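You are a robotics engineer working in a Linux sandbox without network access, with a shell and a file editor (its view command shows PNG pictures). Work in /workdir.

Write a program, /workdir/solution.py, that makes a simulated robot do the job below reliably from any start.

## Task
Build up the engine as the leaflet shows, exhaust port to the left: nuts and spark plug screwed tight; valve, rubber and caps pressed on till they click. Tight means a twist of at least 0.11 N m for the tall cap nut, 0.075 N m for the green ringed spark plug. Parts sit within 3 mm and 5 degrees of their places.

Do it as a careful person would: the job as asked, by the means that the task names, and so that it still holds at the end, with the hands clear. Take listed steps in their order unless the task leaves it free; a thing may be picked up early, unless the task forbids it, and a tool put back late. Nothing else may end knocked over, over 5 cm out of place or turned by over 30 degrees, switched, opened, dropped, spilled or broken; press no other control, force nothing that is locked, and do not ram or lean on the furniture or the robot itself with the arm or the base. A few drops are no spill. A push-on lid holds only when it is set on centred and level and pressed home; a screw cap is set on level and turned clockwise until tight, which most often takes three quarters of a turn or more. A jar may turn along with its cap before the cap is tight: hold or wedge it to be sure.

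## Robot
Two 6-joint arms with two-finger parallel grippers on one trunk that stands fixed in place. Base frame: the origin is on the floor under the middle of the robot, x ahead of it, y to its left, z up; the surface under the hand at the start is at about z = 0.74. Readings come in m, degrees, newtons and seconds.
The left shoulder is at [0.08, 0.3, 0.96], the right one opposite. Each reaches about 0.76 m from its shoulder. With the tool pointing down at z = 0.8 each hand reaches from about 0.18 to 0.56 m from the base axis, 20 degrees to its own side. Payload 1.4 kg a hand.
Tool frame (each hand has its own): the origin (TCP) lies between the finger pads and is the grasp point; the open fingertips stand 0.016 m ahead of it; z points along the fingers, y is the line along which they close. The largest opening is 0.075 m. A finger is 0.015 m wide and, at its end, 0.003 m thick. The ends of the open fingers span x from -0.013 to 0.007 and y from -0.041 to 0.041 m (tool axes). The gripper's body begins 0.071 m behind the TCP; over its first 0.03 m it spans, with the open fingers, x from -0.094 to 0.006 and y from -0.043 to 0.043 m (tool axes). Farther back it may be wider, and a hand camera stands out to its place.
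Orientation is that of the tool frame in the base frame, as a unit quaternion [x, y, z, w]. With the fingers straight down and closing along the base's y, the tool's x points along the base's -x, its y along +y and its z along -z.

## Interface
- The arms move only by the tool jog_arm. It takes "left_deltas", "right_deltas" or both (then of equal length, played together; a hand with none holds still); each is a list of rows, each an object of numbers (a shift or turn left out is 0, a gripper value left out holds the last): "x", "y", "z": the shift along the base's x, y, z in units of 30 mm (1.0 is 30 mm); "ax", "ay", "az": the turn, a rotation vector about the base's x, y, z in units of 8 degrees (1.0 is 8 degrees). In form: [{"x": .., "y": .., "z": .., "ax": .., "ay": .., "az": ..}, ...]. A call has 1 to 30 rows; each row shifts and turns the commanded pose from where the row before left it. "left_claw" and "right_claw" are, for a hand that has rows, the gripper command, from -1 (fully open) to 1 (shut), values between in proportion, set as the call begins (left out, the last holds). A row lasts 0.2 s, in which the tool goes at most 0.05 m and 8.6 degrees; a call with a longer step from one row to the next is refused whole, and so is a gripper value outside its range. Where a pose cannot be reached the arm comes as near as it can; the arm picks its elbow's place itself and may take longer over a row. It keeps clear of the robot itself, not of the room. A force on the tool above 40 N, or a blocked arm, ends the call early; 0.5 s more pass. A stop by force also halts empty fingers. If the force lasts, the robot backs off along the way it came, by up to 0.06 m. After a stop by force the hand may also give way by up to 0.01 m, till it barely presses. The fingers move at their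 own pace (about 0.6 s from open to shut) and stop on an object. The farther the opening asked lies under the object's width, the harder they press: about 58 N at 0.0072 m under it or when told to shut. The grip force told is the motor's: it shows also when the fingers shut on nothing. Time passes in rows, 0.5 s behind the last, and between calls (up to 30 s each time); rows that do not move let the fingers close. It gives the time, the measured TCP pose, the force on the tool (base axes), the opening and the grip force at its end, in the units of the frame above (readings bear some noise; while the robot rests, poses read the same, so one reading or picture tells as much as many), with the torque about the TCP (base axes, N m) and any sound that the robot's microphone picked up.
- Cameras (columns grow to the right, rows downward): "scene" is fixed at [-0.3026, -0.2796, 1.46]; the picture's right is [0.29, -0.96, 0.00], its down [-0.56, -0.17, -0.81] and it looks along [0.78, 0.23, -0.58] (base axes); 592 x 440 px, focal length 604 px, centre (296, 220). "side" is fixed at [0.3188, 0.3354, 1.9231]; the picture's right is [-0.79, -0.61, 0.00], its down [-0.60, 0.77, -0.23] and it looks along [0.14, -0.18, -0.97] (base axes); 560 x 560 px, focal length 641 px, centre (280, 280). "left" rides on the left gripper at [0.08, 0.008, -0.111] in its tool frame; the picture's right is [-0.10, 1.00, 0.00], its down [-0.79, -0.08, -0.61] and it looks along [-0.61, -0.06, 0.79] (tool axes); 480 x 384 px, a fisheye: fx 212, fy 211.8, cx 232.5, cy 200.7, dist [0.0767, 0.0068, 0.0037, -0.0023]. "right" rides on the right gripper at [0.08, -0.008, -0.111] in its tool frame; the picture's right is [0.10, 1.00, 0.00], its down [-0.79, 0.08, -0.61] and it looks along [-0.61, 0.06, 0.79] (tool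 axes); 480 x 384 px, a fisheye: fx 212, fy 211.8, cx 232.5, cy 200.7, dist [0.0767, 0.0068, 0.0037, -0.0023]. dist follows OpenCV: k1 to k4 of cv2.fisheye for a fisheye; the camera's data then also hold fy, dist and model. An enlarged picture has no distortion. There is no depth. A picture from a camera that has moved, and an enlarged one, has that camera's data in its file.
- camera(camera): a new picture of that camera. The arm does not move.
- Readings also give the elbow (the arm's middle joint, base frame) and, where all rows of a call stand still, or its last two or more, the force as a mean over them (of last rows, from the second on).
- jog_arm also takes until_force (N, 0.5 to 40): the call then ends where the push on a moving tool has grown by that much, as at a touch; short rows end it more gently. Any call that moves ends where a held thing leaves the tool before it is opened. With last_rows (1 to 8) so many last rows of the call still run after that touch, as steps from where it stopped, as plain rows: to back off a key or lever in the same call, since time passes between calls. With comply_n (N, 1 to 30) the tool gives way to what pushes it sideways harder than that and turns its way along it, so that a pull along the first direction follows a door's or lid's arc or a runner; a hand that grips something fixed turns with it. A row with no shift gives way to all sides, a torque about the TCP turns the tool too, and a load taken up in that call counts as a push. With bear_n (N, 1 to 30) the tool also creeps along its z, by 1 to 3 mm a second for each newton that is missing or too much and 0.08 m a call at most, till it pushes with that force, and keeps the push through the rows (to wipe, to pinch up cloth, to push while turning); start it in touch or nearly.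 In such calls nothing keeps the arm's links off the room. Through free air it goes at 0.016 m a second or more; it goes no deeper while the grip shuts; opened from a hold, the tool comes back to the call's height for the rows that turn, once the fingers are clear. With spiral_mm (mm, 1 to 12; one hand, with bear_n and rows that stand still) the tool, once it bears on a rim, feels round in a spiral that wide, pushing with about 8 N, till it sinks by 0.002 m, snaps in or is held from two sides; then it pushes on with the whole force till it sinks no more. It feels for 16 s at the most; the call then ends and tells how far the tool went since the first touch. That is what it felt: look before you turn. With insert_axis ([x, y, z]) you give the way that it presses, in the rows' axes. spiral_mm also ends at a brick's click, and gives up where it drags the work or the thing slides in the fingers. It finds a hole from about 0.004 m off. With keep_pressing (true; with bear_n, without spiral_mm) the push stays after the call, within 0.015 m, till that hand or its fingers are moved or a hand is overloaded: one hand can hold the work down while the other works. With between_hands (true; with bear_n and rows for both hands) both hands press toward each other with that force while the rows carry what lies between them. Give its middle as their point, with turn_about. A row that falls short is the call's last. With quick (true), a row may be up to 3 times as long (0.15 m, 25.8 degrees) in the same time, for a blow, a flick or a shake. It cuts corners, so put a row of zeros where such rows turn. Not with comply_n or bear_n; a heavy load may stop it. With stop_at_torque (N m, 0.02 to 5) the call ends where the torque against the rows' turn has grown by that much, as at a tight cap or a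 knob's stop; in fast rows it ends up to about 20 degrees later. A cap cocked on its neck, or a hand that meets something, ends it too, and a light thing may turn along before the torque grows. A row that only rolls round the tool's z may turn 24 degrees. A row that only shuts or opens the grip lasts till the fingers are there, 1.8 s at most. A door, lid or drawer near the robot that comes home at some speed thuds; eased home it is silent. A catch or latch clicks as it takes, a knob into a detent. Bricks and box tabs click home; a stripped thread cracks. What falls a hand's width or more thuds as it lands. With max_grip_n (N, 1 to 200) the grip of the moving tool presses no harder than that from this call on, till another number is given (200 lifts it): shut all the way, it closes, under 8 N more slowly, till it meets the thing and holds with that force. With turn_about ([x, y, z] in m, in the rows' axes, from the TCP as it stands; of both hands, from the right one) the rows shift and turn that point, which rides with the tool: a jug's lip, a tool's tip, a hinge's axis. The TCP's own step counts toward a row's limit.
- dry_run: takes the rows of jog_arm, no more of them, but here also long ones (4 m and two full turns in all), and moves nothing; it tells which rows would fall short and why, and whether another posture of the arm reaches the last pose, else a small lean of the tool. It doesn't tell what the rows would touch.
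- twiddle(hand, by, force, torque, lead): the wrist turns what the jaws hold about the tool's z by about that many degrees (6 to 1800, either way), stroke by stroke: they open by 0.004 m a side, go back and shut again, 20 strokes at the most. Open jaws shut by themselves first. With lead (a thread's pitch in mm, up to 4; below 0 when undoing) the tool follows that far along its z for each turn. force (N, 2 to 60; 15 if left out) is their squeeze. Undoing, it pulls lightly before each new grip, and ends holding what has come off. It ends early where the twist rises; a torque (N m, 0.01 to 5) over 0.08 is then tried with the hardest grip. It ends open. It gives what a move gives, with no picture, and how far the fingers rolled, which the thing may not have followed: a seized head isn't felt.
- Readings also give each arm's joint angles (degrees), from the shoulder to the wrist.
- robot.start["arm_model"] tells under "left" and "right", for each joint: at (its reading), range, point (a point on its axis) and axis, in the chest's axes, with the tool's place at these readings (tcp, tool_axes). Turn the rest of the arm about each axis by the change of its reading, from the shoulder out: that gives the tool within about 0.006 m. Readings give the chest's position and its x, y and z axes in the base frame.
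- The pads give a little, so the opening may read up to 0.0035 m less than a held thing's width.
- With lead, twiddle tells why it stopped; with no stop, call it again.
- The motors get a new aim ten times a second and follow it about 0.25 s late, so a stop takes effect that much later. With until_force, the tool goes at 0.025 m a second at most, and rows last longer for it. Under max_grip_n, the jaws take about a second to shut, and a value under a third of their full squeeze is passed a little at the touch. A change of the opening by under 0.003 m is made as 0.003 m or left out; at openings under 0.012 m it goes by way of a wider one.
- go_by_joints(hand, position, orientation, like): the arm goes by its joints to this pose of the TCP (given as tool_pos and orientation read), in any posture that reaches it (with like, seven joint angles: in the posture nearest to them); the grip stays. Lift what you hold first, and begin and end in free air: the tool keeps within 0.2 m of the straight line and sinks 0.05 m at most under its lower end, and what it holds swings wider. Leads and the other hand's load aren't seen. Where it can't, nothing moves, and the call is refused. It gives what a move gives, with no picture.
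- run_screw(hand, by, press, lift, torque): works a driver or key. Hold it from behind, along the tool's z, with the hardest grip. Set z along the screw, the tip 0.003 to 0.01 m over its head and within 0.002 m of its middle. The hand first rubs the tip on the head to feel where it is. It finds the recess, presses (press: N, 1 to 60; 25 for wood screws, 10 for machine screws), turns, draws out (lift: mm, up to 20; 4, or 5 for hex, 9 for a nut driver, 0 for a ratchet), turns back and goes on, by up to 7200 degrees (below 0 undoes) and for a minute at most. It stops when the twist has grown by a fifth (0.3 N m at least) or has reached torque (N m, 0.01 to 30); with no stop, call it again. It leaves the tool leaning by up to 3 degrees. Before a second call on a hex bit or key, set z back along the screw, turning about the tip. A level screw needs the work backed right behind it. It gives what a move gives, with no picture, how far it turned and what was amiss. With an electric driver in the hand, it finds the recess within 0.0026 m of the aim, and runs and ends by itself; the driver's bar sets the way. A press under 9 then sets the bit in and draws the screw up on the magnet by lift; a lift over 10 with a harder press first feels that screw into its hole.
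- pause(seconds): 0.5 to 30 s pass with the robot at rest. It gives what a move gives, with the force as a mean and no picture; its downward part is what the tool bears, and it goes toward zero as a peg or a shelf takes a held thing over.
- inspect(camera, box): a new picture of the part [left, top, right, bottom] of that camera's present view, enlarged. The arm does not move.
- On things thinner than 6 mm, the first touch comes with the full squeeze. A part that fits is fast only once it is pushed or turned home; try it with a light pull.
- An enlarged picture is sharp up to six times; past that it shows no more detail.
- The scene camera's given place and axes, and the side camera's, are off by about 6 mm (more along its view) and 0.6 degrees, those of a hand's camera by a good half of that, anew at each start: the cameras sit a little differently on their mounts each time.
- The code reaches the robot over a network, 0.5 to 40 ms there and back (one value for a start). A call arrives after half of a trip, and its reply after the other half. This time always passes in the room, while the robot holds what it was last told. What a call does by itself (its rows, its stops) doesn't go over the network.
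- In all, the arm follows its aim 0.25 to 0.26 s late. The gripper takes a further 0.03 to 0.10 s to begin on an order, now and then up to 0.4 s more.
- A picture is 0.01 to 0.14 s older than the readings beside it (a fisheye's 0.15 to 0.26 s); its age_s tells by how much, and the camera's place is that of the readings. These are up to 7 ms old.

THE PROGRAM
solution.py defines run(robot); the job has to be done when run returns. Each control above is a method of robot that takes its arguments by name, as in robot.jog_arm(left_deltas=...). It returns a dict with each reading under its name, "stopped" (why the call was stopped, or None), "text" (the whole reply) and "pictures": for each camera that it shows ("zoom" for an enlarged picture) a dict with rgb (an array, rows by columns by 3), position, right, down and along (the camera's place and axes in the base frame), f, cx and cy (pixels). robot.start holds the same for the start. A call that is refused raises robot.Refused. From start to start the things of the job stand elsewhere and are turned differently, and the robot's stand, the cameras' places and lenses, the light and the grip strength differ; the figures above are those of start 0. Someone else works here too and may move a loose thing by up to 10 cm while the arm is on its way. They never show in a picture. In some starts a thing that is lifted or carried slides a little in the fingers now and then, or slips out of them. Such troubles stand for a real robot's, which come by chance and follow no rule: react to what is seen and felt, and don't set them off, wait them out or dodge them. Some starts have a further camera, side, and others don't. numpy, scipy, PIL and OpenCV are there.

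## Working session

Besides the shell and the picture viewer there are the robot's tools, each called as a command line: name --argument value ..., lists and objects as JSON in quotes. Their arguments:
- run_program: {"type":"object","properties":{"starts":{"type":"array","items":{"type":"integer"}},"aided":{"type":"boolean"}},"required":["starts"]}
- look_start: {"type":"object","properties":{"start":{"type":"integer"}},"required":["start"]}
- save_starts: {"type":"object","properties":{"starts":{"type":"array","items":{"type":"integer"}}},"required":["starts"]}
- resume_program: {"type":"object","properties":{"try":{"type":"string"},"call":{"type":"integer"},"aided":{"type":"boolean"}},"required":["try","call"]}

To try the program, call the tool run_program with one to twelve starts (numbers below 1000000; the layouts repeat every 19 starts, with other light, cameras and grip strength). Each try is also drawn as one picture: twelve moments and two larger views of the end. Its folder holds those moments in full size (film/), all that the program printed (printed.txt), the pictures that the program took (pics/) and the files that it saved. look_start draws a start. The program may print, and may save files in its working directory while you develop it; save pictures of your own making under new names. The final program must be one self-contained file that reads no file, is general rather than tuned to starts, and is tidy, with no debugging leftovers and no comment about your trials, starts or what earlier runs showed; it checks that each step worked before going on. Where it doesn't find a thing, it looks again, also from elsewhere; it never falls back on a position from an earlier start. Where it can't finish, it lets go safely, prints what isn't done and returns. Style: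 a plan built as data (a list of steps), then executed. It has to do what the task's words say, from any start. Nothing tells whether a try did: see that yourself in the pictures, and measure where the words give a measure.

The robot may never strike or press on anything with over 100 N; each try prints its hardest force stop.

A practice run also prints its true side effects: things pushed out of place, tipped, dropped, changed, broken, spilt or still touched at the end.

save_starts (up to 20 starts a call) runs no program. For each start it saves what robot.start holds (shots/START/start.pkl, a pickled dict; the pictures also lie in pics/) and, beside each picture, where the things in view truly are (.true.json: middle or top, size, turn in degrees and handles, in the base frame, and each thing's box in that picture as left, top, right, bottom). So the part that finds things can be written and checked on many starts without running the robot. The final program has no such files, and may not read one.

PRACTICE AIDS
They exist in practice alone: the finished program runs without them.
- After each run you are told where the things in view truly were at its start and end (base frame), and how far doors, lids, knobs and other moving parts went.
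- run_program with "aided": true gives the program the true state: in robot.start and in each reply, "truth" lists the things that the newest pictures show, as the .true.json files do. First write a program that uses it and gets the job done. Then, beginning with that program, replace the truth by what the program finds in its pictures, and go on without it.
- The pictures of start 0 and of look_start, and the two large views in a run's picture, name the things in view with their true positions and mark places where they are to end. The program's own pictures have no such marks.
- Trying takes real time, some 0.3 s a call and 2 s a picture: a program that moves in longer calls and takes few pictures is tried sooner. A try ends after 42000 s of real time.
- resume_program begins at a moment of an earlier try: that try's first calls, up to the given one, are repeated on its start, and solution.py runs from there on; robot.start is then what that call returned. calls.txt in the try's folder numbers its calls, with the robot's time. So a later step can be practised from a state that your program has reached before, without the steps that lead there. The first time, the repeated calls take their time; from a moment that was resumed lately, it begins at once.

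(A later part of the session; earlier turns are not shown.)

```bash
cd /workdir; cat src/i_plan.py src/j_job.py
```

```text
# ---------------------------------------------------------------- the plan

# Each step puts a part on its seat, a point in the frame of the part that bears it. At each of its gates (heights
# over the seat) the part enters something: it is lined up to within its play, and lowered by a depth, or at least
# by enough; where it sticks, it is stirred under a push. The fingers take it so low over the seat, and then
# finish the work. Lengths are in mm, the push is in N.
Step = collections.namedtuple("Step", "kind bearer seat gates play depth enough push low finish")

PLAN = [
    Step(OIL_CAP, None, (140, -12, 77.8), [10.2], 0.6, 6, 1.3, 6, 0, "press"),
    Step(VALVE, None, (86, 0, 62), [26], 0.8, 12, 6, 4, 0, "press"),
    Step(RUBBER, VALVE, (0, 0, 34), [10], 0.7, 7, 3.5, 9, 0, "press"),
    *[Step(DOWEL, None, (x, y, 87), [STUD_TOP - 87], 0.65, 7, 3, 3, 6, "drop") for x, y in STUDS[:2]],
    Step(BASE_GASKET, None, (0, 0, DECK), [STUD_TOP - DECK], 0.9, 7, 3, 2, 48, "aim"),
    Step(BARREL, None, (0, 0, 83.5), [STUD_TOP - 93.5, 48.7, 10], 1.0, 7, 3, 4, 0, "bed"),
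    Step(HEAD_GASKET, None, (0, 0, 157.5), [STUD_TOP - 157.5], 0.55, 7, 3, 2, 6, "drop"),
    Step(HEAD, None, (0, 0, 159), [STUD_TOP - 159], 0.7, 7, 3, 4, 0, "bed"),
    *[Step(WASHER, None, (x, y, 171), [STUD_TOP - 171], 0.5, 4.5, 1.3, 3, 9.5, "drop") for x, y in STUDS],
    *[Step(NUT, None, (x, y, 173.5), [STUD_TOP - 173.5], 0.6, 6, 2, 3, 2, "screw") for x, y in STUDS],
    Step(PLUG, HEAD, (0, 0, 0), [12], 0.8, 6, 2, 3, 3, "screw"),
    Step(PLUG_CAP, PLUG, (0, 0, 40), [29], 0.7, 7, 3.5, 7, 0, "press"),
]


# ---------------------------------------------------------------- carrying the plan out

class Job(Fitter):
    """Does the steps of a plan, checks each, and tries again where one goes wrong."""

    def __init__(self, robot):
        super().__init__(robot)
        self.done, self.part, self.placed, self.clicks, self.clicked = 0, None, False, 0, False
        self.tried = []

    def seat(self, step, spin=np.eye(4), height=0.0):
        """The pose of a step's part, so many mm over its seat."""
        bearer = self.engine if step.bearer is None else self.things(step.bearer)[0]
        return pose(apply(bearer.world(), np.array(step.seat) * MM) + height * MM * Z, self.engine.T[:3, :3]) @ spin

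    def goal(self, step, part, arm):
        """The station at which an arm fits a part."""
        point = self.seat(step)[:3, 3]

        def extra(arm, poses):
            cost = steepness(poses) * (step.finish == "press")
            for T in self.tried:
                cost += 2 * np.exp(-np.sum((poses[:, :3, :3] - T[:3, :3]) ** 2, (1, 2)) / 0.6)
            if step.kind in (DOWEL, NUT):
                cost += 1.5 * (unit(point - (poses @ arm.mount)[:, :3, 3])[:, 2] < -0.94)
            if step.finish == "screw":
                cost += np.minimum(((np.arccos(-poses[:, 2, 2]) - 36 * DEG) / (25 * DEG)) ** 2 + (poses[:, 2, 0] > 0), 1.5)
                cost += sum(0.4 * (arm.linkage.readings(about(point, rot(-Z * a)) @ poses)[1] < 3 * DEG) for a in (0.7, 1.5))
            return cost

        return Station(arm, part, self.seat(step, height=step.low), self.headroom(step), False, extra)

    def headroom(self, step):
        return (step.gates[0] - step.low) * MM + 0.02

    def moves(self, step, part):
        return plan_moves(self.arms, part, [self.goal(step, part, arm).screen() for arm in self.arms])

    # ---- getting a part into the hand

    def renew(self, part):
        """Have a close look at a loose part, and look for it if it has gone."""
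        return self.look_at(part) or self.search(part.kind, part.centre())

    def choose(self, step):
        """The part to take next, which may be one that is in the way, and the move for it."""
        if not self.loose(step.kind):
            self.search(step.kind, None if self.part is None else self.part.centre())
        parts, options = self.loose(step.kind), []
        for part in sorted(parts, key=lambda one: (one is not self.part, norm(one.centre() - self.engine.centre()))):
            options.append((self.moves(step, part)[1] if len(parts) > 1 else 0, part))
            if options[-1][0] < 2 * REGRASP_COST + 2:
                break
        part = min(options, key=lambda option: option[0])[1]
        self.part = self.renew(part)
        self.part.shunned = part.shunned
        moves, cost = self.moves(step, self.part)
        trace('plan', self.part.name, cost, describe(self, moves))
        arm = self.nearest_arm(self.part.centre())
        if step.kind.drags.any() and (not moves or cost > 4 and norm((self.part.centre() - arm.linkage.foot)[:2]) > 0.64):
            moves = [move for move in [plan_drag(arm, self.part)] if move] or moves
            trace('drag plan', describe(self, moves))
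        if moves:
            return self.part, moves[0]
        return self.clear_way(step, self.part)

    def clear_way(self, step, part):
        """A loose part that keeps the hands from another, and the move that takes it aside; else that other and None."""
        others = [body for body in self.room.bodies if isinstance(getattr(body, "kind", None), Kind)
                  and not body.fitted and body is not part and norm(body.centre() - part.centre()) < 0.2]
        for other in sorted(others, key=lambda body: norm(body.centre() - part.centre()) - body.shape.radius):
            self.room.bodies.remove(other)
            helps = self.moves(step, part)[0]
            self.room.bodies.append(other)
            if helps and plan_aside(self.arms, other):
                other = self.renew(other)
                move = plan_aside(self.arms, other)
                if move:
                    return other, move
        return part, None

    def make_room(self, plan):
        """Take those loose parts aside that will be out of reach once the tall parts of a plan are on."""
        tall = [Body("ghost", step.kind.shape, self.seat(step)) for step in plan if step.kind.weight]
        for part in self.loose(NUT) + self.loose(WASHER) + self.loose(PLUG) + self.loose(PLUG_CAP):
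            bodies, now = self.room.bodies, awkwardness(self.arms, part, part.T)
            self.room.bodies = [body for body in bodies if body not in self.things(BARREL, HEAD)] + tall
            later = awkwardness(self.arms, part, part.T)
            self.room.bodies = bodies
            trace('room', part.name, now, later)
            if later > now + 3:
                part = self.renew(part)
                move = plan_aside(self.arms, part)
                if move:
                    self.take(move, part)
                    self.put_down(move.arm, move.goal)

    def fetch(self, step):
        """Take a step's part, putting it down on the way where need be. Gives the arm and the part's spin."""
        for arm in self.arms:
            if arm.load is not None:
                arm.other.park()
                spin = self.goal(step, arm.load, arm).best() if self.examine_load(arm) else None
                if spin is not None:
                    return arm, spin
                self.put_down(arm)
        for _ in range(8):
            part, move = self.choose(step)
            if move is None:
                self.rake(part)
                continue
            try:
                seen = self.drag(move, part) if move.drag else self.take(move, part)
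            except Trouble:
                holds = part.kind.holds
                part.shunned = part.shunned + np.exp(-np.sum((holds - holds[move.hold]) ** 2, (1, 2)) / 0.15)
                raise
            if move.drag:
                continue
            spin = self.goal(step, part, move.arm).best() if move.final and seen else None
            if spin is not None:
                return move.arm, spin
            self.put_down(move.arm, None if move.final else move.goal)
        raise Trouble(f"no hold on the {step.kind.name} serves")

    # ---- putting it on

    def put_on(self, step, arm, spin):
        """Take the load to its seat and let it go there."""
        part, gate = arm.load, step.gates[0]
        for _ in range(3):
            hold = part.T
            high = self.seat(step, spin, gate + (45 if part.kind.weight else 22))
            arm.travel(arm.postures(high @ inv(hold))[0], rest=3)
            self.examine_load(arm)
            spin = spin @ inv(part.spun_to(hold)) @ part.T
            if norm(between(hold, part.spun_to(hold)) * SPAN) < 3 * MM:
                break
            spin = self.goal(step, part, arm).best()
            if spin is None:
                raise Trouble(f"the {part.name} has shifted in the fingers")
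        way = [self.seat(step, spin, height) @ inv(part.T) for height in np.linspace(step.low, gate + 40, 4)]
        self.tried.append(way[0])
        self.watched = self.watch(arm, self.seat(step, spin, gate), arm.postures(np.array(way))[0])
        trace('watched', self.watched)
        self.clicks = arm.clicks
        for gate in step.gates:
            self.insert(arm, lambda: self.seat(step, spin, gate), step, gate != step.gates[0])
        finish = {"drop": self.drop, "aim": self.aim, "bed": self.bed, "press": self.press, "screw": self.start}
        try:
            finish[step.finish](step, arm, spin)
        except Trouble as trouble:
            print(f"{part.name}: {trouble}")
        self.clicked = arm.clicks > self.clicks
        if step.finish == "press" and not self.clicked:
            if self.depth_in(arm, lambda: self.seat(step, spin, gate)) < step.enough * MM:
                raise Trouble(f"the {part.name} has not gone in")
        self.placed = True
        self.release(arm, max(self.headroom(step), HOVER))
        return arm

    def drop(self, step, arm, spin):
        if gap(self.seat(step), arm.load.world())[2] > (step.low + 3) * MM:
            self.bring_to(arm, self.seat(step, spin), step.low * MM)

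    def aim(self, step, arm, spin):
        self.bring_to(arm, self.seat(step, spin), (step.low + 2) * MM)
        self.align(arm, lambda: self.seat(step, spin, step.low - 4), 0.55 * MM, 6)

    def bed(self, step, arm, spin):
        part = arm.load
        self.bring_to(arm, self.seat(step, spin), -2 * MM)
        for force in (3, 5, 7, 9):
            self.follow_load(arm, part.world()[:3, 3])
            trace('bed', G6(self.seat(step, spin), part.world()))
            if self.standing(step, part) < 1.5 * MM:
                break
            arm.shake(part.centre(), 2 * MM, 4 * DEG, force + part.kind.weight / 2)

    def press(self, step, arm, spin):
        part = arm.load
        if gap(self.seat(step), part.world())[2] > 6 * MM:
            self.bring_to(arm, self.seat(step, spin), 2 * MM)
        arm.jaws(0, rows=3)
        for force in (12, 20, 28, 36):
            if arm.clicks > self.clicks:
                break
            arm.press(part.world()[:3, 3], force)
            trace('press', force, arm.clicks, G6(self.seat(step, spin), part.world()), said(arm.reply))

    def start(self, step, arm, spin):
        """Set the load on its thread, and give it a first turn if there is room for that."""
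        part, point = arm.load, self.seat(step)[:3, 3]
        arm.sink(part.world()[:3, 3], 3 * MM)
        arm.other.park()
        poses = np.array([about(point, rot(-Z * k * STRIDE)) @ arm.hand.T for k in range(1, 9)])
        path, room = arm.postures(poses)
        room = np.minimum(room, arm.postures(poses_of(poses[:, :3, 3] + HOVER * exit_way(poses), poses[:, :3, :3]))[1])
        able = [left > 3 * DEG and arm.clearance(q[None], arm.opening + 0.008, [part]) > 2 * MM for q, left in zip(path, room)]
        count = (able + [False]).index(False)
        trace('start', count * 7.5, G6(self.seat(step, spin), part.world()))
        if count:
            arm.follow(path[:count], rest=1, push=arm.leaning(-2 * Z, point))

    # ---- seeing that it is home

    def standing(self, step, part):
        """How high the highest point of a part's base is over its seat."""
        base = level(polygon(0.7 * part.shape.high[0], 8), 0)
        return float(apply(part.world(), base)[:, 2].max() - self.seat(step)[2, 3])

    def secure(self, step, arm):
        """See that the part which has been let go is home, and help it there if it is not."""
        part = self.part
        spin = min(part.kind.spins, key=lambda spin: norm(gap(self.seat(step, spin), part.world())[3:]))
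        for force in (25, 35, 45, 55, None):
            if not self.locate(arm, part, self.hangs(step, spin)):
                self.placed = False
                raise Trouble(f"the {part.name} is not at its seat")
            if step.finish == "screw":
                if self.screw(part, self.seat(step), THREADS[part.kind]):
                    return
                raise Trouble(f"the {part.name} is not tight")
            height = self.standing(step, part)
            trace('standing', height * 1000, self.clicked)
            if height < 2.5 * MM and (self.clicked or step.finish != "press" or force is None):
                return
            if force is not None:
                arm = self.thumb(part, force) if step.finish == "press" else self.tamp(step, part, spin)
        raise Trouble(f"the {part.name} does not go home")

    def hangs(self, step, spin):
        """The seat, and the poses in which a part may hang over it."""
        if step.finish == "screw":
            return [self.seat(step, spin @ turn(Z, a * DEG), height) for height in (6, 3, 0, 9) for a in (0, 20, 40)]
        poses = [self.seat(step, spin, height) for height in (0, 4, 8, 11)]
        if step.kind.order == 4:
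            across = self.engine.T[:3, :3] @ unit(X - Y)
            poses += [about(poses[1][:3, 3], rot(across * way * 7 * DEG)) @ self.seat(step, spin, 5.5) for way in (1, -1)]
        return poses

    def thumb(self, part, force):
        """Press on the top of a part with the fingertips."""
        top = part.shape.high[2] * Z
        arm = self.touch(part, top, PRESS_OPENINGS.get(part.kind, 0.0))
        clicks = arm.clicks
        arm.press(apply(part.world(), top), force)
        trace('thumb', force, said(arm.reply))
        self.clicked |= arm.clicks > clicks
        arm.lift(HOVER * Z, rest=3)
        return arm

    def tamp(self, step, part, spin):
        """Push a hanging part down and towards its place, with a finger on each side of the stud where it is highest."""
        seat, top = self.seat(step, spin), min(part.shape.high[2], 0.012 if part.kind is HEAD else 1)
        spots = [apply(inv(seat), self.place(x, y)) * [1, 1, 0] + top * Z for x, y in STUDS]
        spot = max((spot for spot in spots if norm(spot[:2]) < part.shape.radius), key=lambda spot: apply(part.world(), spot)[2])
        point, out = apply(part.world(), spot), unit((apply(seat, spot) - self.place(0, 0)) * [1, 1, 0])
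        arm = self.touch(part, spot, STRADDLE if part.kind is not DOWEL else 0.008, lambda poses: 2 * (poses[:, :3, 1] @ out) ** 2)
        way = (apply(seat, spot) - point) * [1, 1, 0]
        way += MM * unit(way)
        path = arm.postures(np.array([shifted(arm.hand.T, way * share) for share in np.linspace(0.2, 1, 5)]))[0]
        arm.follow(path, push=arm.leaning(-1.5 * Z, point))
        arm.play([arm.q])
        arm.lift(HOVER * Z, rest=3)
        arm.retreat()
        return arm

    # ---- the whole

    def do(self, step):
        """Do one step. Tells whether that worked."""
        self.part, self.placed, self.tried, arm = None, False, [], self.arms[0]
        for attempt in range(ATTEMPTS):
            try:
                self.recover(self.part if attempt % 2 else None)
                if step.kind is BARREL and attempt in (0, 2):
                    self.make_room(PLAN)
                if not self.placed:
                    arm = self.put_on(step, *self.fetch(step))
                    checkpoint(self, 'placed ' + step.kind.name)
                self.secure(step, arm)
            except Trouble as trouble:
                print(f"{step.kind.name}: {trouble}")
                checkpoint(self, 'trouble')
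                continue
            T, seat = self.part.world(), self.seat(step)
            middle = (seat if step.finish == "screw" else T)[:2, 3]
            self.part.place(pose((*middle, seat[2, 3]), swing(T[:3, 2], Z) @ T[:3, :3]))
            self.part.hand_over(self.engine)
            self.part.fitted = True
            return True
        return False

    def prepare(self):
        self.get_bearings()
        checkpoint(self, 'bearings')
        self.survey(self.bench_cells())
        if any(len(self.things(sort)) < sort.count for group in BIG_THINGS + SMALL_THINGS for sort in group):
            self.survey(self.bench_cells(), (0.26, 0.36))
        checkpoint(self, 'surveyed')

    def work(self, plan):
        while self.done < len(plan) and self.do(plan[self.done]):
            self.done += 1
            checkpoint(self, f'done {self.done} {plan[self.done - 1].kind.name}')
```

```bash
cd /workdir; rm -rf runs/069_*/pics runs/07[012]_*/pics; cat src/h_skills.py
```

```text
# ---------------------------------------------------------------- handling parts

class Hands(Survey):
    """Taking parts up and putting them down."""

    def examine(self, arm, part, slack=0.012, doubt=0.005, twists=(0, -6, 6, -12, 12)):
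        """Find a resting part again in a close picture. Gives its match, or None if other things hide it."""
        view, start = arm.picture(part.centre(), part.shape.radius + slack), part.T.copy()
        motions = [about(part.centre(), rot(Z * a * DEG)) for a in twists]
        whole, shown, sure = (len(visible(view, part, covers, 999)[0])
                              for covers in ([], self.covers(arm), self.covers(arm) + [self.room.trunk]))
        if shown < 0.25 * whole + 10:
            return None
        match = refind(view, part, self.covers(arm), part.spun(motions), slack, np.array([doubt, doubt, 0.0015]),
                       (1.5 * DEG, 1.5 * DEG, 8 * DEG), np.eye(3))[0]
        trace('examine', part.name, match, G6(start, part.T))
        show(view, [part], 'examine')
        if match < 0.6:
            part.T = start
        return match if match >= 0.6 or sure > 0.7 * shown else None

    def examine_load(self, arm):
        """Find how the part sits in the fingers. Tells whether it was made out."""
        part, axes = arm.load, arm.hand.T[:3, :3]
        arm.check_load()
        start, tips, best = part.T.copy(), apply(arm.hand.T, [0, 0, 0.01]), (0.5, part.T.copy())
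        for slack, most, handicap in ((0.006, 12, 0), (0.016, 30, 0.06)):
            view = arm.picture(part.centre(), part.shape.radius + slack + 0.002)
            motions = [about(tips, rot(axes[:, 1] * a * DEG)) for a in sorted(range(-most, most + 1, 6), key=abs)]
            match, edges = refind(view, part, self.covers(arm), part.spun(motions), slack, np.array([0.25, 0.1, 0.25]) * slack,
                                  (2 * DEG, 5 * DEG, 3 * DEG), axes)
            trace('load', part.name, match, edges, G6(start, part.T), 'opening', arm.opening * 1000)
            show(view, [part], 'load')
            best = max(best, (match * min(edges / 30, 1) - handicap, part.T), key=lambda result: result[0])
            part.T = start
            if match > 0.72:
                break
        part.T = best[1]
        if part.kind.weight and best[0] < 0.72:
            return hunt(view, part, self.covers(arm), tips, axes, best[0]) > 0.6
        return best[0] > 0.5

    def get_level(self, arm, point):
        """Learn from a wide picture of the big things round a point how high the hand is."""
        view = arm.picture(point, 0.16)
        bodies = [body for body in self.things(BLOCK, BOARD, RACK) if norm(body.centre() - point) < 0.2]
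        free = [arm.hand.doubt(0.002, 0.005)] + [body.doubt((0.003, 0.003, 1e-5), (1e-5, 1e-5, 0.02)) for body in bodies]
        fit([(view, body) for body in bodies + [self.engine]], free, self.covers(arm), reach=6 * MM)
        trace('level', G6(arm.hand.prior, arm.hand.T))
        arm.learn()

    def grasp(self, move, part, force):
        """Shut the fingers on a part, with a look at it from several heights on the way down."""
        arm, start, way = move.arm, part.T, exit_way(part.T @ move.grasp)

        def tool(height):
            return shifted(part.spun_to(start) @ move.grasp, height * way)

        arm.other.park()
        arm.jaws(move.opening)
        heights = [0.08, HOVER, 0.014]
        path, room = arm.postures(np.array([tool(height) for height in np.linspace(0.08, HOVER, 4)]))
        if room.min() < 2 * DEG or arm.free(path) < 2 * MM:
            del heights[0]
        arm.travel(arm.postures(tool(heights[0]))[0], rest=3)
        self.get_level(arm, part.centre())
        seen = False
        for height in heights:
            if height < heights[0]:
                arm.glide(tool(height), step=0.007, rest=3, free=True)
            match = self.examine(arm, part, *((0.004, 0.001) if seen else (0.012, 0.002)))
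            if match is not None and match < 0.6 and seen:
                match = self.examine(arm, part, 0.012, 0.002)
            if match is not None and match < (0.42 if seen else 0.6) and height <= HOVER:
                raise Trouble(f"the {part.name} is not where it was")
            seen |= match is not None and match >= 0.6
        arm.glide(tool(MM), step=0.005)
        thin = part.shape.high[2] < 3 * MM
        arm.settle(tool(-0.5 * MM * thin), tries=9)
        if thin and gap(tool(0), arm.hand.T)[2] > 0.4 * MM:
            arm.sink(arm.hand.T[:3, 3], gap(tool(0), arm.hand.T)[2] + 0.6 * MM)
        arm.jaws(0, force, rows=7)
        trace('grip', arm.opening * 1000, 'of', move.width * 1000, arm.reply[arm.side + '_grasp_force'], G6(tool(0), arm.hand.T))
        if not 0.55 * move.width < arm.opening < move.width + (9 if move.drag else 4) * MM:
            arm.jaws(move.opening, rows=4)
            arm.lift(HOVER * way)
            raise Trouble(f"the fingers have missed the {part.name}")
        return (inv(arm.hand.T) @ tool(0))[1, 3] * Y

    def take(self, move, part):
        """Pick a part up. Tells whether it was made out in the fingers."""
        arm, way = move.arm, exit_way(part.T @ move.grasp)
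        centring = self.grasp(move, part, part.kind.grip)
        part.T, part.parent = shifted(move.skew @ inv(arm.hand.T) @ part.T, -centring), arm.hand
        arm.load, arm.gripped = part, arm.opening
        arm.lift(HOVER * way, rest=3)
        arm.retreat()
        return self.examine_load(arm)

    def drag(self, move, part):
        """Slide a part over the bench to where it can be picked up."""
        arm = move.arm
        self.grasp(move, part, 20)
        self.examine(arm, part, 0.02, twists=range(-36, 37, 6))
        motions = way_nearer(arm, part)
        poses, pull = motions @ arm.hand.T, unit(apply(motions[-1], part.centre()) - part.centre())
        path = arm.divided([arm.q, *arm.postures(poses)[0]], 0.008, 3 * DEG)[1:]
        trace('drag', pull, G6(part.T, motions[-1] @ part.T), len(path))
        arm.follow(path, push=np.outer(np.linspace(1, 0.5, len(path)), arm.leaning(0.7 * part.kind.weight * pull, poses[0, :3, 3])))
        trace('dragged', arm.opening * 1000, G6(poses[-1], arm.hand.T))
        if arm.opening > 0.5 * move.width:
            part.T = motions[-1] @ part.T
        arm.play([arm.q] * 2)
        arm.jaws(move.opening, rows=4)
        arm.lift(HOVER * exit_way(arm.hand.T), step=0.006)
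        arm.retreat()

    def rake(self, part):
        """Draw a part that no hand can take into the open, with the fingertips on its top."""
        (arm, T, shift), centre = plan_rake(self.arms, part), part.centre()
        trace('rake', arm.side, shift * 1000, angle(T[:3, 2], -Z) / DEG)
        arm.other.park()
        arm.jaws(0, 20, rows=3)
        arm.travel(arm.postures(shifted(T, HOVER * exit_way(T)))[0], rest=3)
        self.get_level(arm, centre)
        self.examine(arm, part, doubt=0.002)
        T = shifted(T, part.centre() - centre + 4 * MM * Z)
        arm.glide(T, step=0.007, free=True)
        arm.settle(T)
        arm.sink(part.centre(), 6 * MM)
        path = arm.postures(np.array([shifted(arm.hand.T, shift * share) for share in np.linspace(0.1, 1, 10)]))[0]
        arm.follow(path, push=arm.leaning(-2 * Z, part.centre()))
        arm.play([arm.q])
        arm.lift(HOVER * Z)
        arm.retreat()
        part.T = shifted(part.T, 0.7 * shift)

    def release(self, arm, rise=HOVER, margin=3 * MM):
        arm.load.hand_over(None)
        arm.load = None
        arm.play([arm.q] * 2)
        arm.jaws(min(arm.opening + 2 * margin + 1.5 * MM, MOST_OPEN), rows=4)
        arm.lift(rise * exit_way(arm.hand.T), step=0.006, rest=3)

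    def put_down(self, arm, planned=None):
        """Set the load on the bench: as planned, if the hold allows it."""
        part = arm.load
        for _ in range(3):
            spin = None if planned is None else Station(arm, part, planned, taking=False).best()
            T, hold = way_down(arm) if spin is None else planned @ spin, part.T
            arm.travel(arm.postures(shifted(T, 0.025 * Z) @ inv(hold))[0], rest=3)
            self.examine_load(arm)
            T = T @ inv(part.spun_to(hold)) @ part.T
            if norm(between(hold, part.spun_to(hold)) * SPAN) < 4 * MM:
                break
        self.get_level(arm, T[:3, 3])
        arm.glide(shifted(T, 4 * MM * Z) @ inv(part.T), step=0.007, rest=0)
        arm.glide(shifted(T, -4 * MM * Z) @ inv(part.T), step=0.002)
        trace('put down', spin is not None, G6(T, part.world()))
        self.release(arm, margin=5 * MM)
        part.T = pose((*part.T[:2, 3], T[2, 3]), T[:3, :3])
        part.T = part.rested(self.room)

    def recover(self, keep=None):
        """Bring both hands into the open, and empty but for a part that may be kept."""
        for arm in self.arms:
            if arm.load is not None:
                arm.play([arm.q] * 3)
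            if arm.has_lost():
                arm.load.hand_over(None)
                arm.load = None
            if arm.load is None and arm.reply[arm.side + "_grasp_force"] > 4:
                arm.jaws(min(arm.opening + 0.008, MOST_OPEN), rows=4)
            arm.retreat()
        for arm in self.arms:
            if arm.load not in (None, keep):
                arm.other.park()
                self.put_down(arm)


# ---------------------------------------------------------------- fitting parts

class Fitter(Hands):
    """Work at the engine."""

    def __init__(self, robot):
        super().__init__(robot)
        self.tips, self.watched = None, False

    def marks(self, point):
        """The things on the engine by which a camera finds its place near a point."""
        self.tips = self.tips or Body("tips", stud_tips_shape(), np.eye(4), self.engine)
        return [self.engine, self.tips] + [body for body in self.room.bodies if getattr(body, "fitted", False)
                                           and norm(body.centre() - point) < 0.07 + 1.5 * body.shape.radius]

    def wide_view(self, arm, point):
        """A picture of a point and of much of the engine."""
        view = arm.picture((point + self.place(30, 0, 70)) / 2, 0.11)
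        view.covers += self.covers(arm)
        return view

    def lock_on(self, view, marks):
        """Fit a hand's pose to the marks in its picture, from further first guesses if need be. Gives the match."""
        arm, pairs, results = view.arm, [(view, body) for body in marks], []
        told = arm.hand.T

        def first_guesses():
            yield told
            yield arm.modelled()
            for body in sorted(marks, key=lambda body: -len(visible(view, body, [], 999)[0]))[:2]:
                arm.hand.T = arm.modelled()
                shrink = max(2, round(0.0007 / view.pixel_size(body.centre())))
                for _, _, glance in guesses(view, body, [], [np.eye(4)], 20, shrink):
                    yield inv(glance) @ arm.modelled()

        for guess in first_guesses():
            arm.hand.T = guess
            arm.hand.doubt(0.003, 0.01)
            fit(pairs, [arm.hand], reach=6 * MM)
            match = overall(fit(pairs, [arm.hand], reach=1.5 * MM))
            results.append((match - 0.03 * bool(results) - 4 * norm(gap(told, arm.hand.T)[:3]), match, arm.hand.T))
            if match > 0.78:
                break
        _, match, arm.hand.T = max(results, key=lambda result: result[0])
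        trace('lock', arm.side, np.array([r[1] for r in results]), G6(told, arm.hand.T))
        if match < 0.5:
            arm.hand.T = told
        return match

    def orient(self, arm, point):
        """Learn from a wide picture of the engine where the hand is. Gives the match."""
        match = self.lock_on(self.wide_view(arm, point), self.marks(point))
        arm.learn()
        return match

    def watch(self, arm, mouth, path):
        """Bring the other arm's camera to where it sees a mouth from the side. Tells whether it got there."""
        part, point = arm.load, mouth[:3, 3]
        hand = Frame(shifted(mouth, 3 * MM * Z) @ inv(part.T))
        bodies = [Body(body.name, body.shape, body.T, hand) for body in arm.cover()]
        bodies += [body for body in self.room.bodies if body is not part]
        ahead = unit(point - apply(hand.T, arm.mount[:3, 3]))
        held = Body(part.name, part.shape, part.T, hand)

        def want(eyes):
            return 6 * (unit(point - eyes) @ ahead) ** 2

        def sees(share, eye):
            points = apply(held.world(), part.shape.outline(apply(inv(held.world()), eye))[0])
            points = points[thinned(len(points), 200)]
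            points = points[unhidden(eye, points, [held], held)]
            rim = point + level(polygon(4 * MM, 6), 1.5 * MM)
            return unhidden(eye, points, bodies).mean() > share and unhidden(eye, rim, bodies).mean() > 0.8

        for share in (0.55, 0.3):
            if arm.other.face(point, (0.19, 0.3), (10, 42), want, functools.partial(sees, share), path):
                arm.other.play([arm.other.q])
                return True
        return False

    def close_ups(self, arm, point, radius):
        """Pictures of a point from the hand that holds the load, and from the one that watches."""
        views = [one.picture(point, radius) for one in [arm, arm.other][:1 + self.watched]]
        for view in views:
            view.covers += self.covers(view.arm)
        return views

    def triangulate(self, arm):
        """Find with both cameras how the load sits, from many first guesses of its tilt and its distance."""
        part, start, axes, results = arm.load, arm.load.world(), arm.hand.T[:3, :3], []
        own, other = self.close_ups(arm, part.centre(), part.shape.radius + 0.012)
        sight = unit(part.centre() - own.eye())
        tilts = range(-32, 33, 8) if part.shape.radius < 0.025 else (0,)
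        motions = [shifted(about(part.centre(), rot(axes[:, 1] * tilt * DEG)), far * MM * sight)
                   for tilt in tilts for far in np.arange(-9, 10, 1.5)]
        for motion in [np.eye(4)] + [motion for _, motion, _ in guesses(other, part, [], motions, 2, 2, keep=5)]:
            part.place(motion @ start)
            part.doubt((0.002, 0.0006, 0.002), (2 * DEG, 5 * DEG, 3 * DEG), axes)
            fit([(own, part), (other, part)], [part], reach=1.5 * MM)
            matches = fit([(own, part), (other, part)], [part], reach=MM)
            results.append((np.mean([m if edges > 20 else 0.5 for m, edges in matches]) - 0.015 * bool(results), part.world()))
        match, T = max(results, key=lambda result: result[0])
        part.place(T if match > 0.6 else start)
        trace('triangulate', np.array([m for m, _ in results]), G6(start, part.world()))
        for view in (own, other): show(view, [part], 'triangulate')

    def make_out(self, arm, point):
        """Find the hands' poses and that of the load from scratch."""
        self.orient(arm, point)
        self.watched = self.watched and self.orient(arm.other, point) > 0.55
        self.examine_load(arm)
        if self.watched:
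            self.triangulate(arm)

    def line_up(self, arm, point):
        """Find how the load stands to the engine, from a wide picture and close ones. Gives the load's match."""
        part, marks = arm.load, self.marks(point)
        arm.check_load()
        wide = self.wide_view(arm, point)
        views = self.close_ups(arm, (point + part.centre()) / 2, max(0.04, part.shape.radius + 0.005))
        self.lock_on(wide, marks)
        loose = 1.0 if len(visible(views[0], part, [], 99)[0]) > 30 else 0.15
        free = [arm.hand.doubt(0.002, 0.007), arm.other.hand.doubt(0.0005, 0.001),
                part.doubt(loose * np.array([2, 0.6, 2]) * MM, loose * np.array([1, 3, 2]) * DEG, arm.hand.T[:3, :3])]
        free += [body.doubt((0.3 * MM, 0.3 * MM, 1e-5), (1e-4, 1e-4, 0.3 * DEG)) for body in marks[2:]]
        scene = [(view, body) for view in views + [wide] for body in marks]
        fit(scene, free, reach=1.5 * MM)
        fit([(view, part) for view in views], [part], reach=3 * MM)
        results = fit([(view, part) for view in views] + scene, free, reach=MM)
        trace('line up', np.array(results[:len(views)]).T.ravel(), 'marks', np.array([overall(results[len(views) + k * len(marks):][:len(marks)]) for k in range(len(views) + 1)]), G6(arm.hand.prior, arm.hand.T)[:3], G6(arm.other.hand.prior, arm.other.hand.T)[:3], 'part', G6(part.prior, part.T))
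        for view in views: show(view, [part] + marks, 'line up', view.covers)
        arm.learn()
        arm.other.hand.T = arm.other.hand.prior
        for body in marks[2:]:
            body.T = blend(body.prior, body.T, 0.3 * (overall(results[len(views):]) > 0.75))
        return min([match for match, edges in results[:len(views)] if edges > 20], default=0.0)

    def follow_load(self, arm, point):
        """Keep track of how the load stands to the engine. Tells whether it was made out."""
        if self.line_up(arm, point) > 0.6:
            return True
        self.make_out(arm, point)
        return self.line_up(arm, point) > 0.45

    def align(self, arm, mouth, play, rounds=12):
        """Bring the load in line with a pose some millimetres under it. Gives its height over that pose."""
        part, blind = arm.load, 0
        lever = float(np.clip(part.shape.radius, 0.018, 0.04))
        for count in range(rounds + 1):
            blind += not self.follow_load(arm, mouth()[:3, 3])
            if blind > 2:
                raise Trouble(f"the {part.name} cannot be made out over its seat")
            way, error = arm.sinking(part.world()[:3, 3]), gap(part.world(), part.over(mouth()))
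            height = -error[2]
            shoulder = arm.linkage.jacobian(arm.q, part.world()[:3, 3])[:, 1]
            error -= shoulder * error[2] / shoulder[2]
            trace('off', error[:2] * 1000, 'height', height * 1000, error[3:] / DEG)
            if not 2.5 * MM < height < 10 * MM:
                error[:3] += way * (height - 6 * MM) / -way[2]
            error[3:5] *= max(0, 1 - 1.7 * DEG / max(norm(error[3:5]), 1e-9))
            weights = np.diag([1, 1, 1, lever, lever, lever if part.kind.order else 0])
            weights[:3, :3] -= 0.7 * np.outer(way, way)
            if count == rounds or norm(weights @ error) < play * (1 + count / 16):
                return height
            if norm(weights @ error) > 5 * MM:
                self.bring_to(arm, mouth(), 7 * MM)
            else:
                arm.nudge_by(error, part.world()[:3, 3], weights)

    def bring_to(self, arm, T, height, **options):
        arm.glide(shifted(arm.load.over(T), height * Z) @ inv(arm.load.T), step=0.005, **options)

    def depth_in(self, arm, mouth):
        """How deep the load is in an opening; below zero if it is not in line with it, or not to be made out."""
        if not self.follow_load(arm, mouth()[:3, 3]):
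            return -1.0
        error = gap(arm.load.over(mouth()), arm.load.world())
        way = arm.sinking(arm.load.world()[:3, 3])
        trace('lowered', error * np.repeat([1000, 1 / DEG], 3))
        astray = min(norm(error[:2]), norm(error[:2] - way[:2] * error[2] / way[2]))
        return max(-error[2], 0) if astray < (4 if arm.load.kind.weight else 2.5) * MM else -astray

    def insert(self, arm, mouth, step, guided):
        """Bring the load over a pose at which it enters an opening, and lower it into that.

        A guided load is on the studs already, and cannot be far off."""
        part = arm.load
        for count in range(4):
            arm.anchor()
            if count or not guided:
                self.make_out(arm, mouth()[:3, 3])
            self.bring_to(arm, mouth(), 7.5 * MM, free=not guided)
            height = self.align(arm, mouth, step.play * MM * (1 + 0.5 * guided), 3 if guided else 12)
            arm.sink(part.world()[:3, 3], height + step.depth * MM)
            depth = self.depth_in(arm, mouth)
            if 0 <= depth < step.enough * MM:
                arm.shake(part.world()[:3, 3], 1.3 * MM, 0, step.push)
                depth = self.depth_in(arm, mouth)
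            if depth >= step.enough * MM:
                return
            self.bring_to(arm, mouth(), 12 * MM)
        raise Trouble(f"the {part.name} does not go on")

    def look_from(self, arm, part, eyes):
        """Take an arm's camera to where it sees a part on the engine, away from these earlier places."""
        covers = [body for body in self.room.bodies if body is not part]
        points = apply(part.world(), part.shape.edges[thinned(len(part.shape.edges), 60), :3])

        def want(places):
            return sum(5 * np.exp(-np.sum((places - eye) ** 2, 1) / 0.12 ** 2) for eye in eyes)

        arm.other.park()
        return arm.face(part.centre(), (0.17 + part.shape.radius, 0.3 + part.shape.radius), (25, 75), want,
                        lambda eye: unhidden(eye, points, covers).mean() > 0.3)

    def locate(self, arm, part, poses):
        """Find which of these poses, roughly, a part on the engine has. Tells whether it has one."""
        point, eyes = apply(poses[0], part.shape.middle), []
        for count in range(4):
            part.place(poses[0])
            if count and not self.look_from(arm, part, eyes):
                arm = arm.other
                continue
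            eyes.append(apply(arm.hand.T, arm.mount[:3, 3]))
            if self.orient(arm, point) < 0.55:
                continue
            view, results = arm.picture(point, part.shape.radius + 0.015), []
            for T in poses:
                part.place(T)
                fit([(view, part)], [part.doubt(2 * MM, 4 * DEG)], self.covers(arm), reach=3 * MM)
                match, edges = fit([(view, part)], [part], self.covers(arm), MM)[0]
                results.append((match * min(edges / 25, 1), part.world()))
            match, T = max(results, key=lambda result: result[0])
            part.place(T if match > 0.62 else poses[0])
            trace('locate', part.name, np.array([m for m, _ in results]), G6(poses[0], T))
            show(view, [part], 'locate', self.covers(arm))
            if match > 0.62:
                return True
        return False

    def touch(self, part, spot, opening, dislike=lambda poses: 0):
        """Set the fingertips of one hand on a spot of a part, given in the part's frame. Gives the arm."""
        point = apply(part.world(), spot)
        poses = fingertips(point + MM * Z)
        rise = max(HOVER, self.place(0, 0, STUD_TOP + 10)[2] - point[2]) if opening == STRADDLE else HOVER
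        arm, T = best_touch(self.arms, poses, steepness(poses) + dislike(poses), opening, [part], rise)
        if arm is None:
            raise Trouble(f"no hand reaches the {part.name}")
        arm.other.park()
        arm.jaws(opening, 20, rows=3)
        arm.travel(arm.postures(shifted(T, rise * Z))[0], rest=3)
        self.orient(arm, point)
        arm.glide(shifted(T, 5 * MM * Z), step=0.008, free=True)
        self.orient(arm, point)
        arm.settle(shifted(T, 4 * MM * Z))
        arm.sink(point, 7 * MM)
        return arm

    def stroke(self, part, seat, thread):
        """The arm and the hand poses of the longest clockwise stroke that can be made on a seated part."""
        options = []
        for arm, lean in itertools.product(self.arms, range(24, 72, 6)):
            hold = pinch((0, 0, thread.height), Y, 0, thread.reach, [lean])[0][0]
            yaws = heading(seat[:3, 3] - arm.linkage.foot) - np.arange(-16, 17) * STRIDE
            poses = poses_of(seat[:3, 3], turns(2, yaws)) @ hold
            q, room = arm.linkage.readings(poses)
            room = np.minimum(room, arm.linkage.readings(poses_of(poses[:, :3, 3] + (thread.rise + 8) * MM * Z, poses[:, :3, :3]))[1])
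            gaps = np.array([arm.clearance(one[None], thread.opening, [part]) if r > 0 else -1 for one, r in zip(q, room)])
            costs = 2 * np.exp(-np.maximum(room, 0) / (5 * DEG)) + np.exp(-np.maximum(gaps, -MM) / (1.5 * MM))
            costs[(room < 3 * DEG) | (gaps < -MM)] = np.inf
            for steps in (16, 12, 8):
                windows = np.lib.stride_tricks.sliding_window_view(costs, steps + 1).max(1)
                first = int(windows.argmin())
                if windows[first] < np.inf:
                    options.append((16 / steps + lean / 90 + windows[first], arm, poses[first:first + steps + 1]))
        if not options:
            raise Trouble(f"no hand can turn the {part.name}")
        return min(options, key=lambda option: option[0])[1:]

    def gauge(self, arm, part, seat, height):
        """How high a part on its thread stands over its seat; the expected height if it is not to be made out."""
        self.orient(arm, seat[:3, 3])
        start = shifted(part.over(seat), height * Z)
        part.place(start)
        view = arm.picture(part.centre(), part.shape.radius + 0.01)
        match = refind(view, part, self.covers(arm), part.spun([np.eye(4)]), 0.004, np.array([0.0005, 0.0005, 0.003]),
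                       (2 * DEG, 2 * DEG, 10 * DEG), np.eye(3))[0]
        show(view, [part], 'gauge')
        trace('gauge', match, gap(seat, part.world())[:3] * 1000, 'tilt', angle(part.world()[:3, 2], Z) / DEG, 'phase', heading(part.world()[:3, 0]) / DEG % 60)
        if match < 0.6:
            part.place(start)
        return gap(seat, part.world())[2]

    def turn_once(self, arm, poses, thread, force=None):
        """Make a stroke that pushes down with a force, or an idle one over the part. Gives the twist at two points.

        It begins and ends over the first pose: open fingers that turn beside the part would catch on it."""
        high = poses_of(poses[:, :3, 3] + thread.rise * MM * Z, poses[:, :3, :3])
        path, grip, twists = arm.postures(high)[0], {}, []
        arm.anchor()
        if force:
            for _ in range(3):
                arm.settle(high[0], 2.5 * MM, 3)
                arm.glide(poses[0], step=0.006, rest=1)
                trace('  down', G6(poses[0], arm.hand.T))
                if norm(gap(poses[0], arm.hand.T)[:3]) < 6 * MM:
                    break
                arm.glide(high[0], step=0.006)
            arm.settle(poses[0], 3 * MM, 2)
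            path, grip = arm.postures(poses)[0], dict(wait=6, **arm.claw(0, thread.grip))
        for piece, options in ((path[1:-4], grip), (path[-4:], {})):
            arm.follow(piece, rest=1, push=arm.leaning(-(force or 0) * Z, poses[0, :3, 3]), **options)
            twists.append(arm.reply[arm.side + "_ft_torque"][2])
            trace('  twist', twists[-1], arm.opening * 1000, G6(arm.linkage.true(piece[-1])[2], arm.linkage.true(arm.q)[2]))
            if arm.opening < 0.008:
                raise Trouble("the fingers have missed it in a stroke")
        back = arm.postures(high[::-1])[0]
        rising = np.linspace(path[-1], back[0], 4)[[1, 2, 3, 3]]
        arm.follow(np.vstack([rising, back]), wait=3, **arm.claw(thread.opening))
        return np.array(twists)

    def screw(self, part, seat, thread):
        """Turn a part that stands on its thread till it sinks no more and the fingers slip. Tells whether it is tight."""
        arm, poses = self.stroke(part, seat, thread)
        trace('stroke', arm.side, len(poses), angle(poses[0, :3, 2], -Z) / DEG)
        strokes, sinks = round(64 / (len(poses) - 1)), (len(poses) - 1) * STRIDE / (2 * math.pi) * thread.pitch
        height = gap(seat, part.world())[2]

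        def stroke():
            return poses_of(poses[:, :3, 3] + height * Z, poses[:, :3, :3])

        arm.other.park()
        arm.jaws(thread.opening)
        arm.travel(arm.postures(shifted(stroke()[0], (thread.rise + 8) * MM * Z))[0], rest=3)
        height = before = self.gauge(arm, part, seat, height)
        arm.glide(shifted(stroke()[0], thread.rise * MM * Z), step=0.006)
        easy, slips, stalls = [self.turn_once(arm, stroke(), thread)], 0, 0
        for count in range(1, 10 * strokes):
            twists = self.turn_once(arm, stroke(), thread, min(2 + 2 * stalls, 6))
            slips = slips + 1 if np.max(twists - np.median(easy, 0)) > thread.twist else 0
            if not slips:
                easy.append(twists)
                height = max(height - sinks, min(height, 0))
            if count % strokes == 0 or slips == 3:
                height = self.gauge(arm, part, seat, height)
            if count % strokes == 0:
                stalls, before = (stalls + 1 if before - height < 0.35 * strokes * sinks else 0), height
            firm = slips + 1.5 * stalls
            if firm >= 2.5 and height < 1.3 * MM or firm >= 7:
                break
        arm.lift(0.012 * Z)
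        return firm >= 2.5 and height < 2.5 * MM
```

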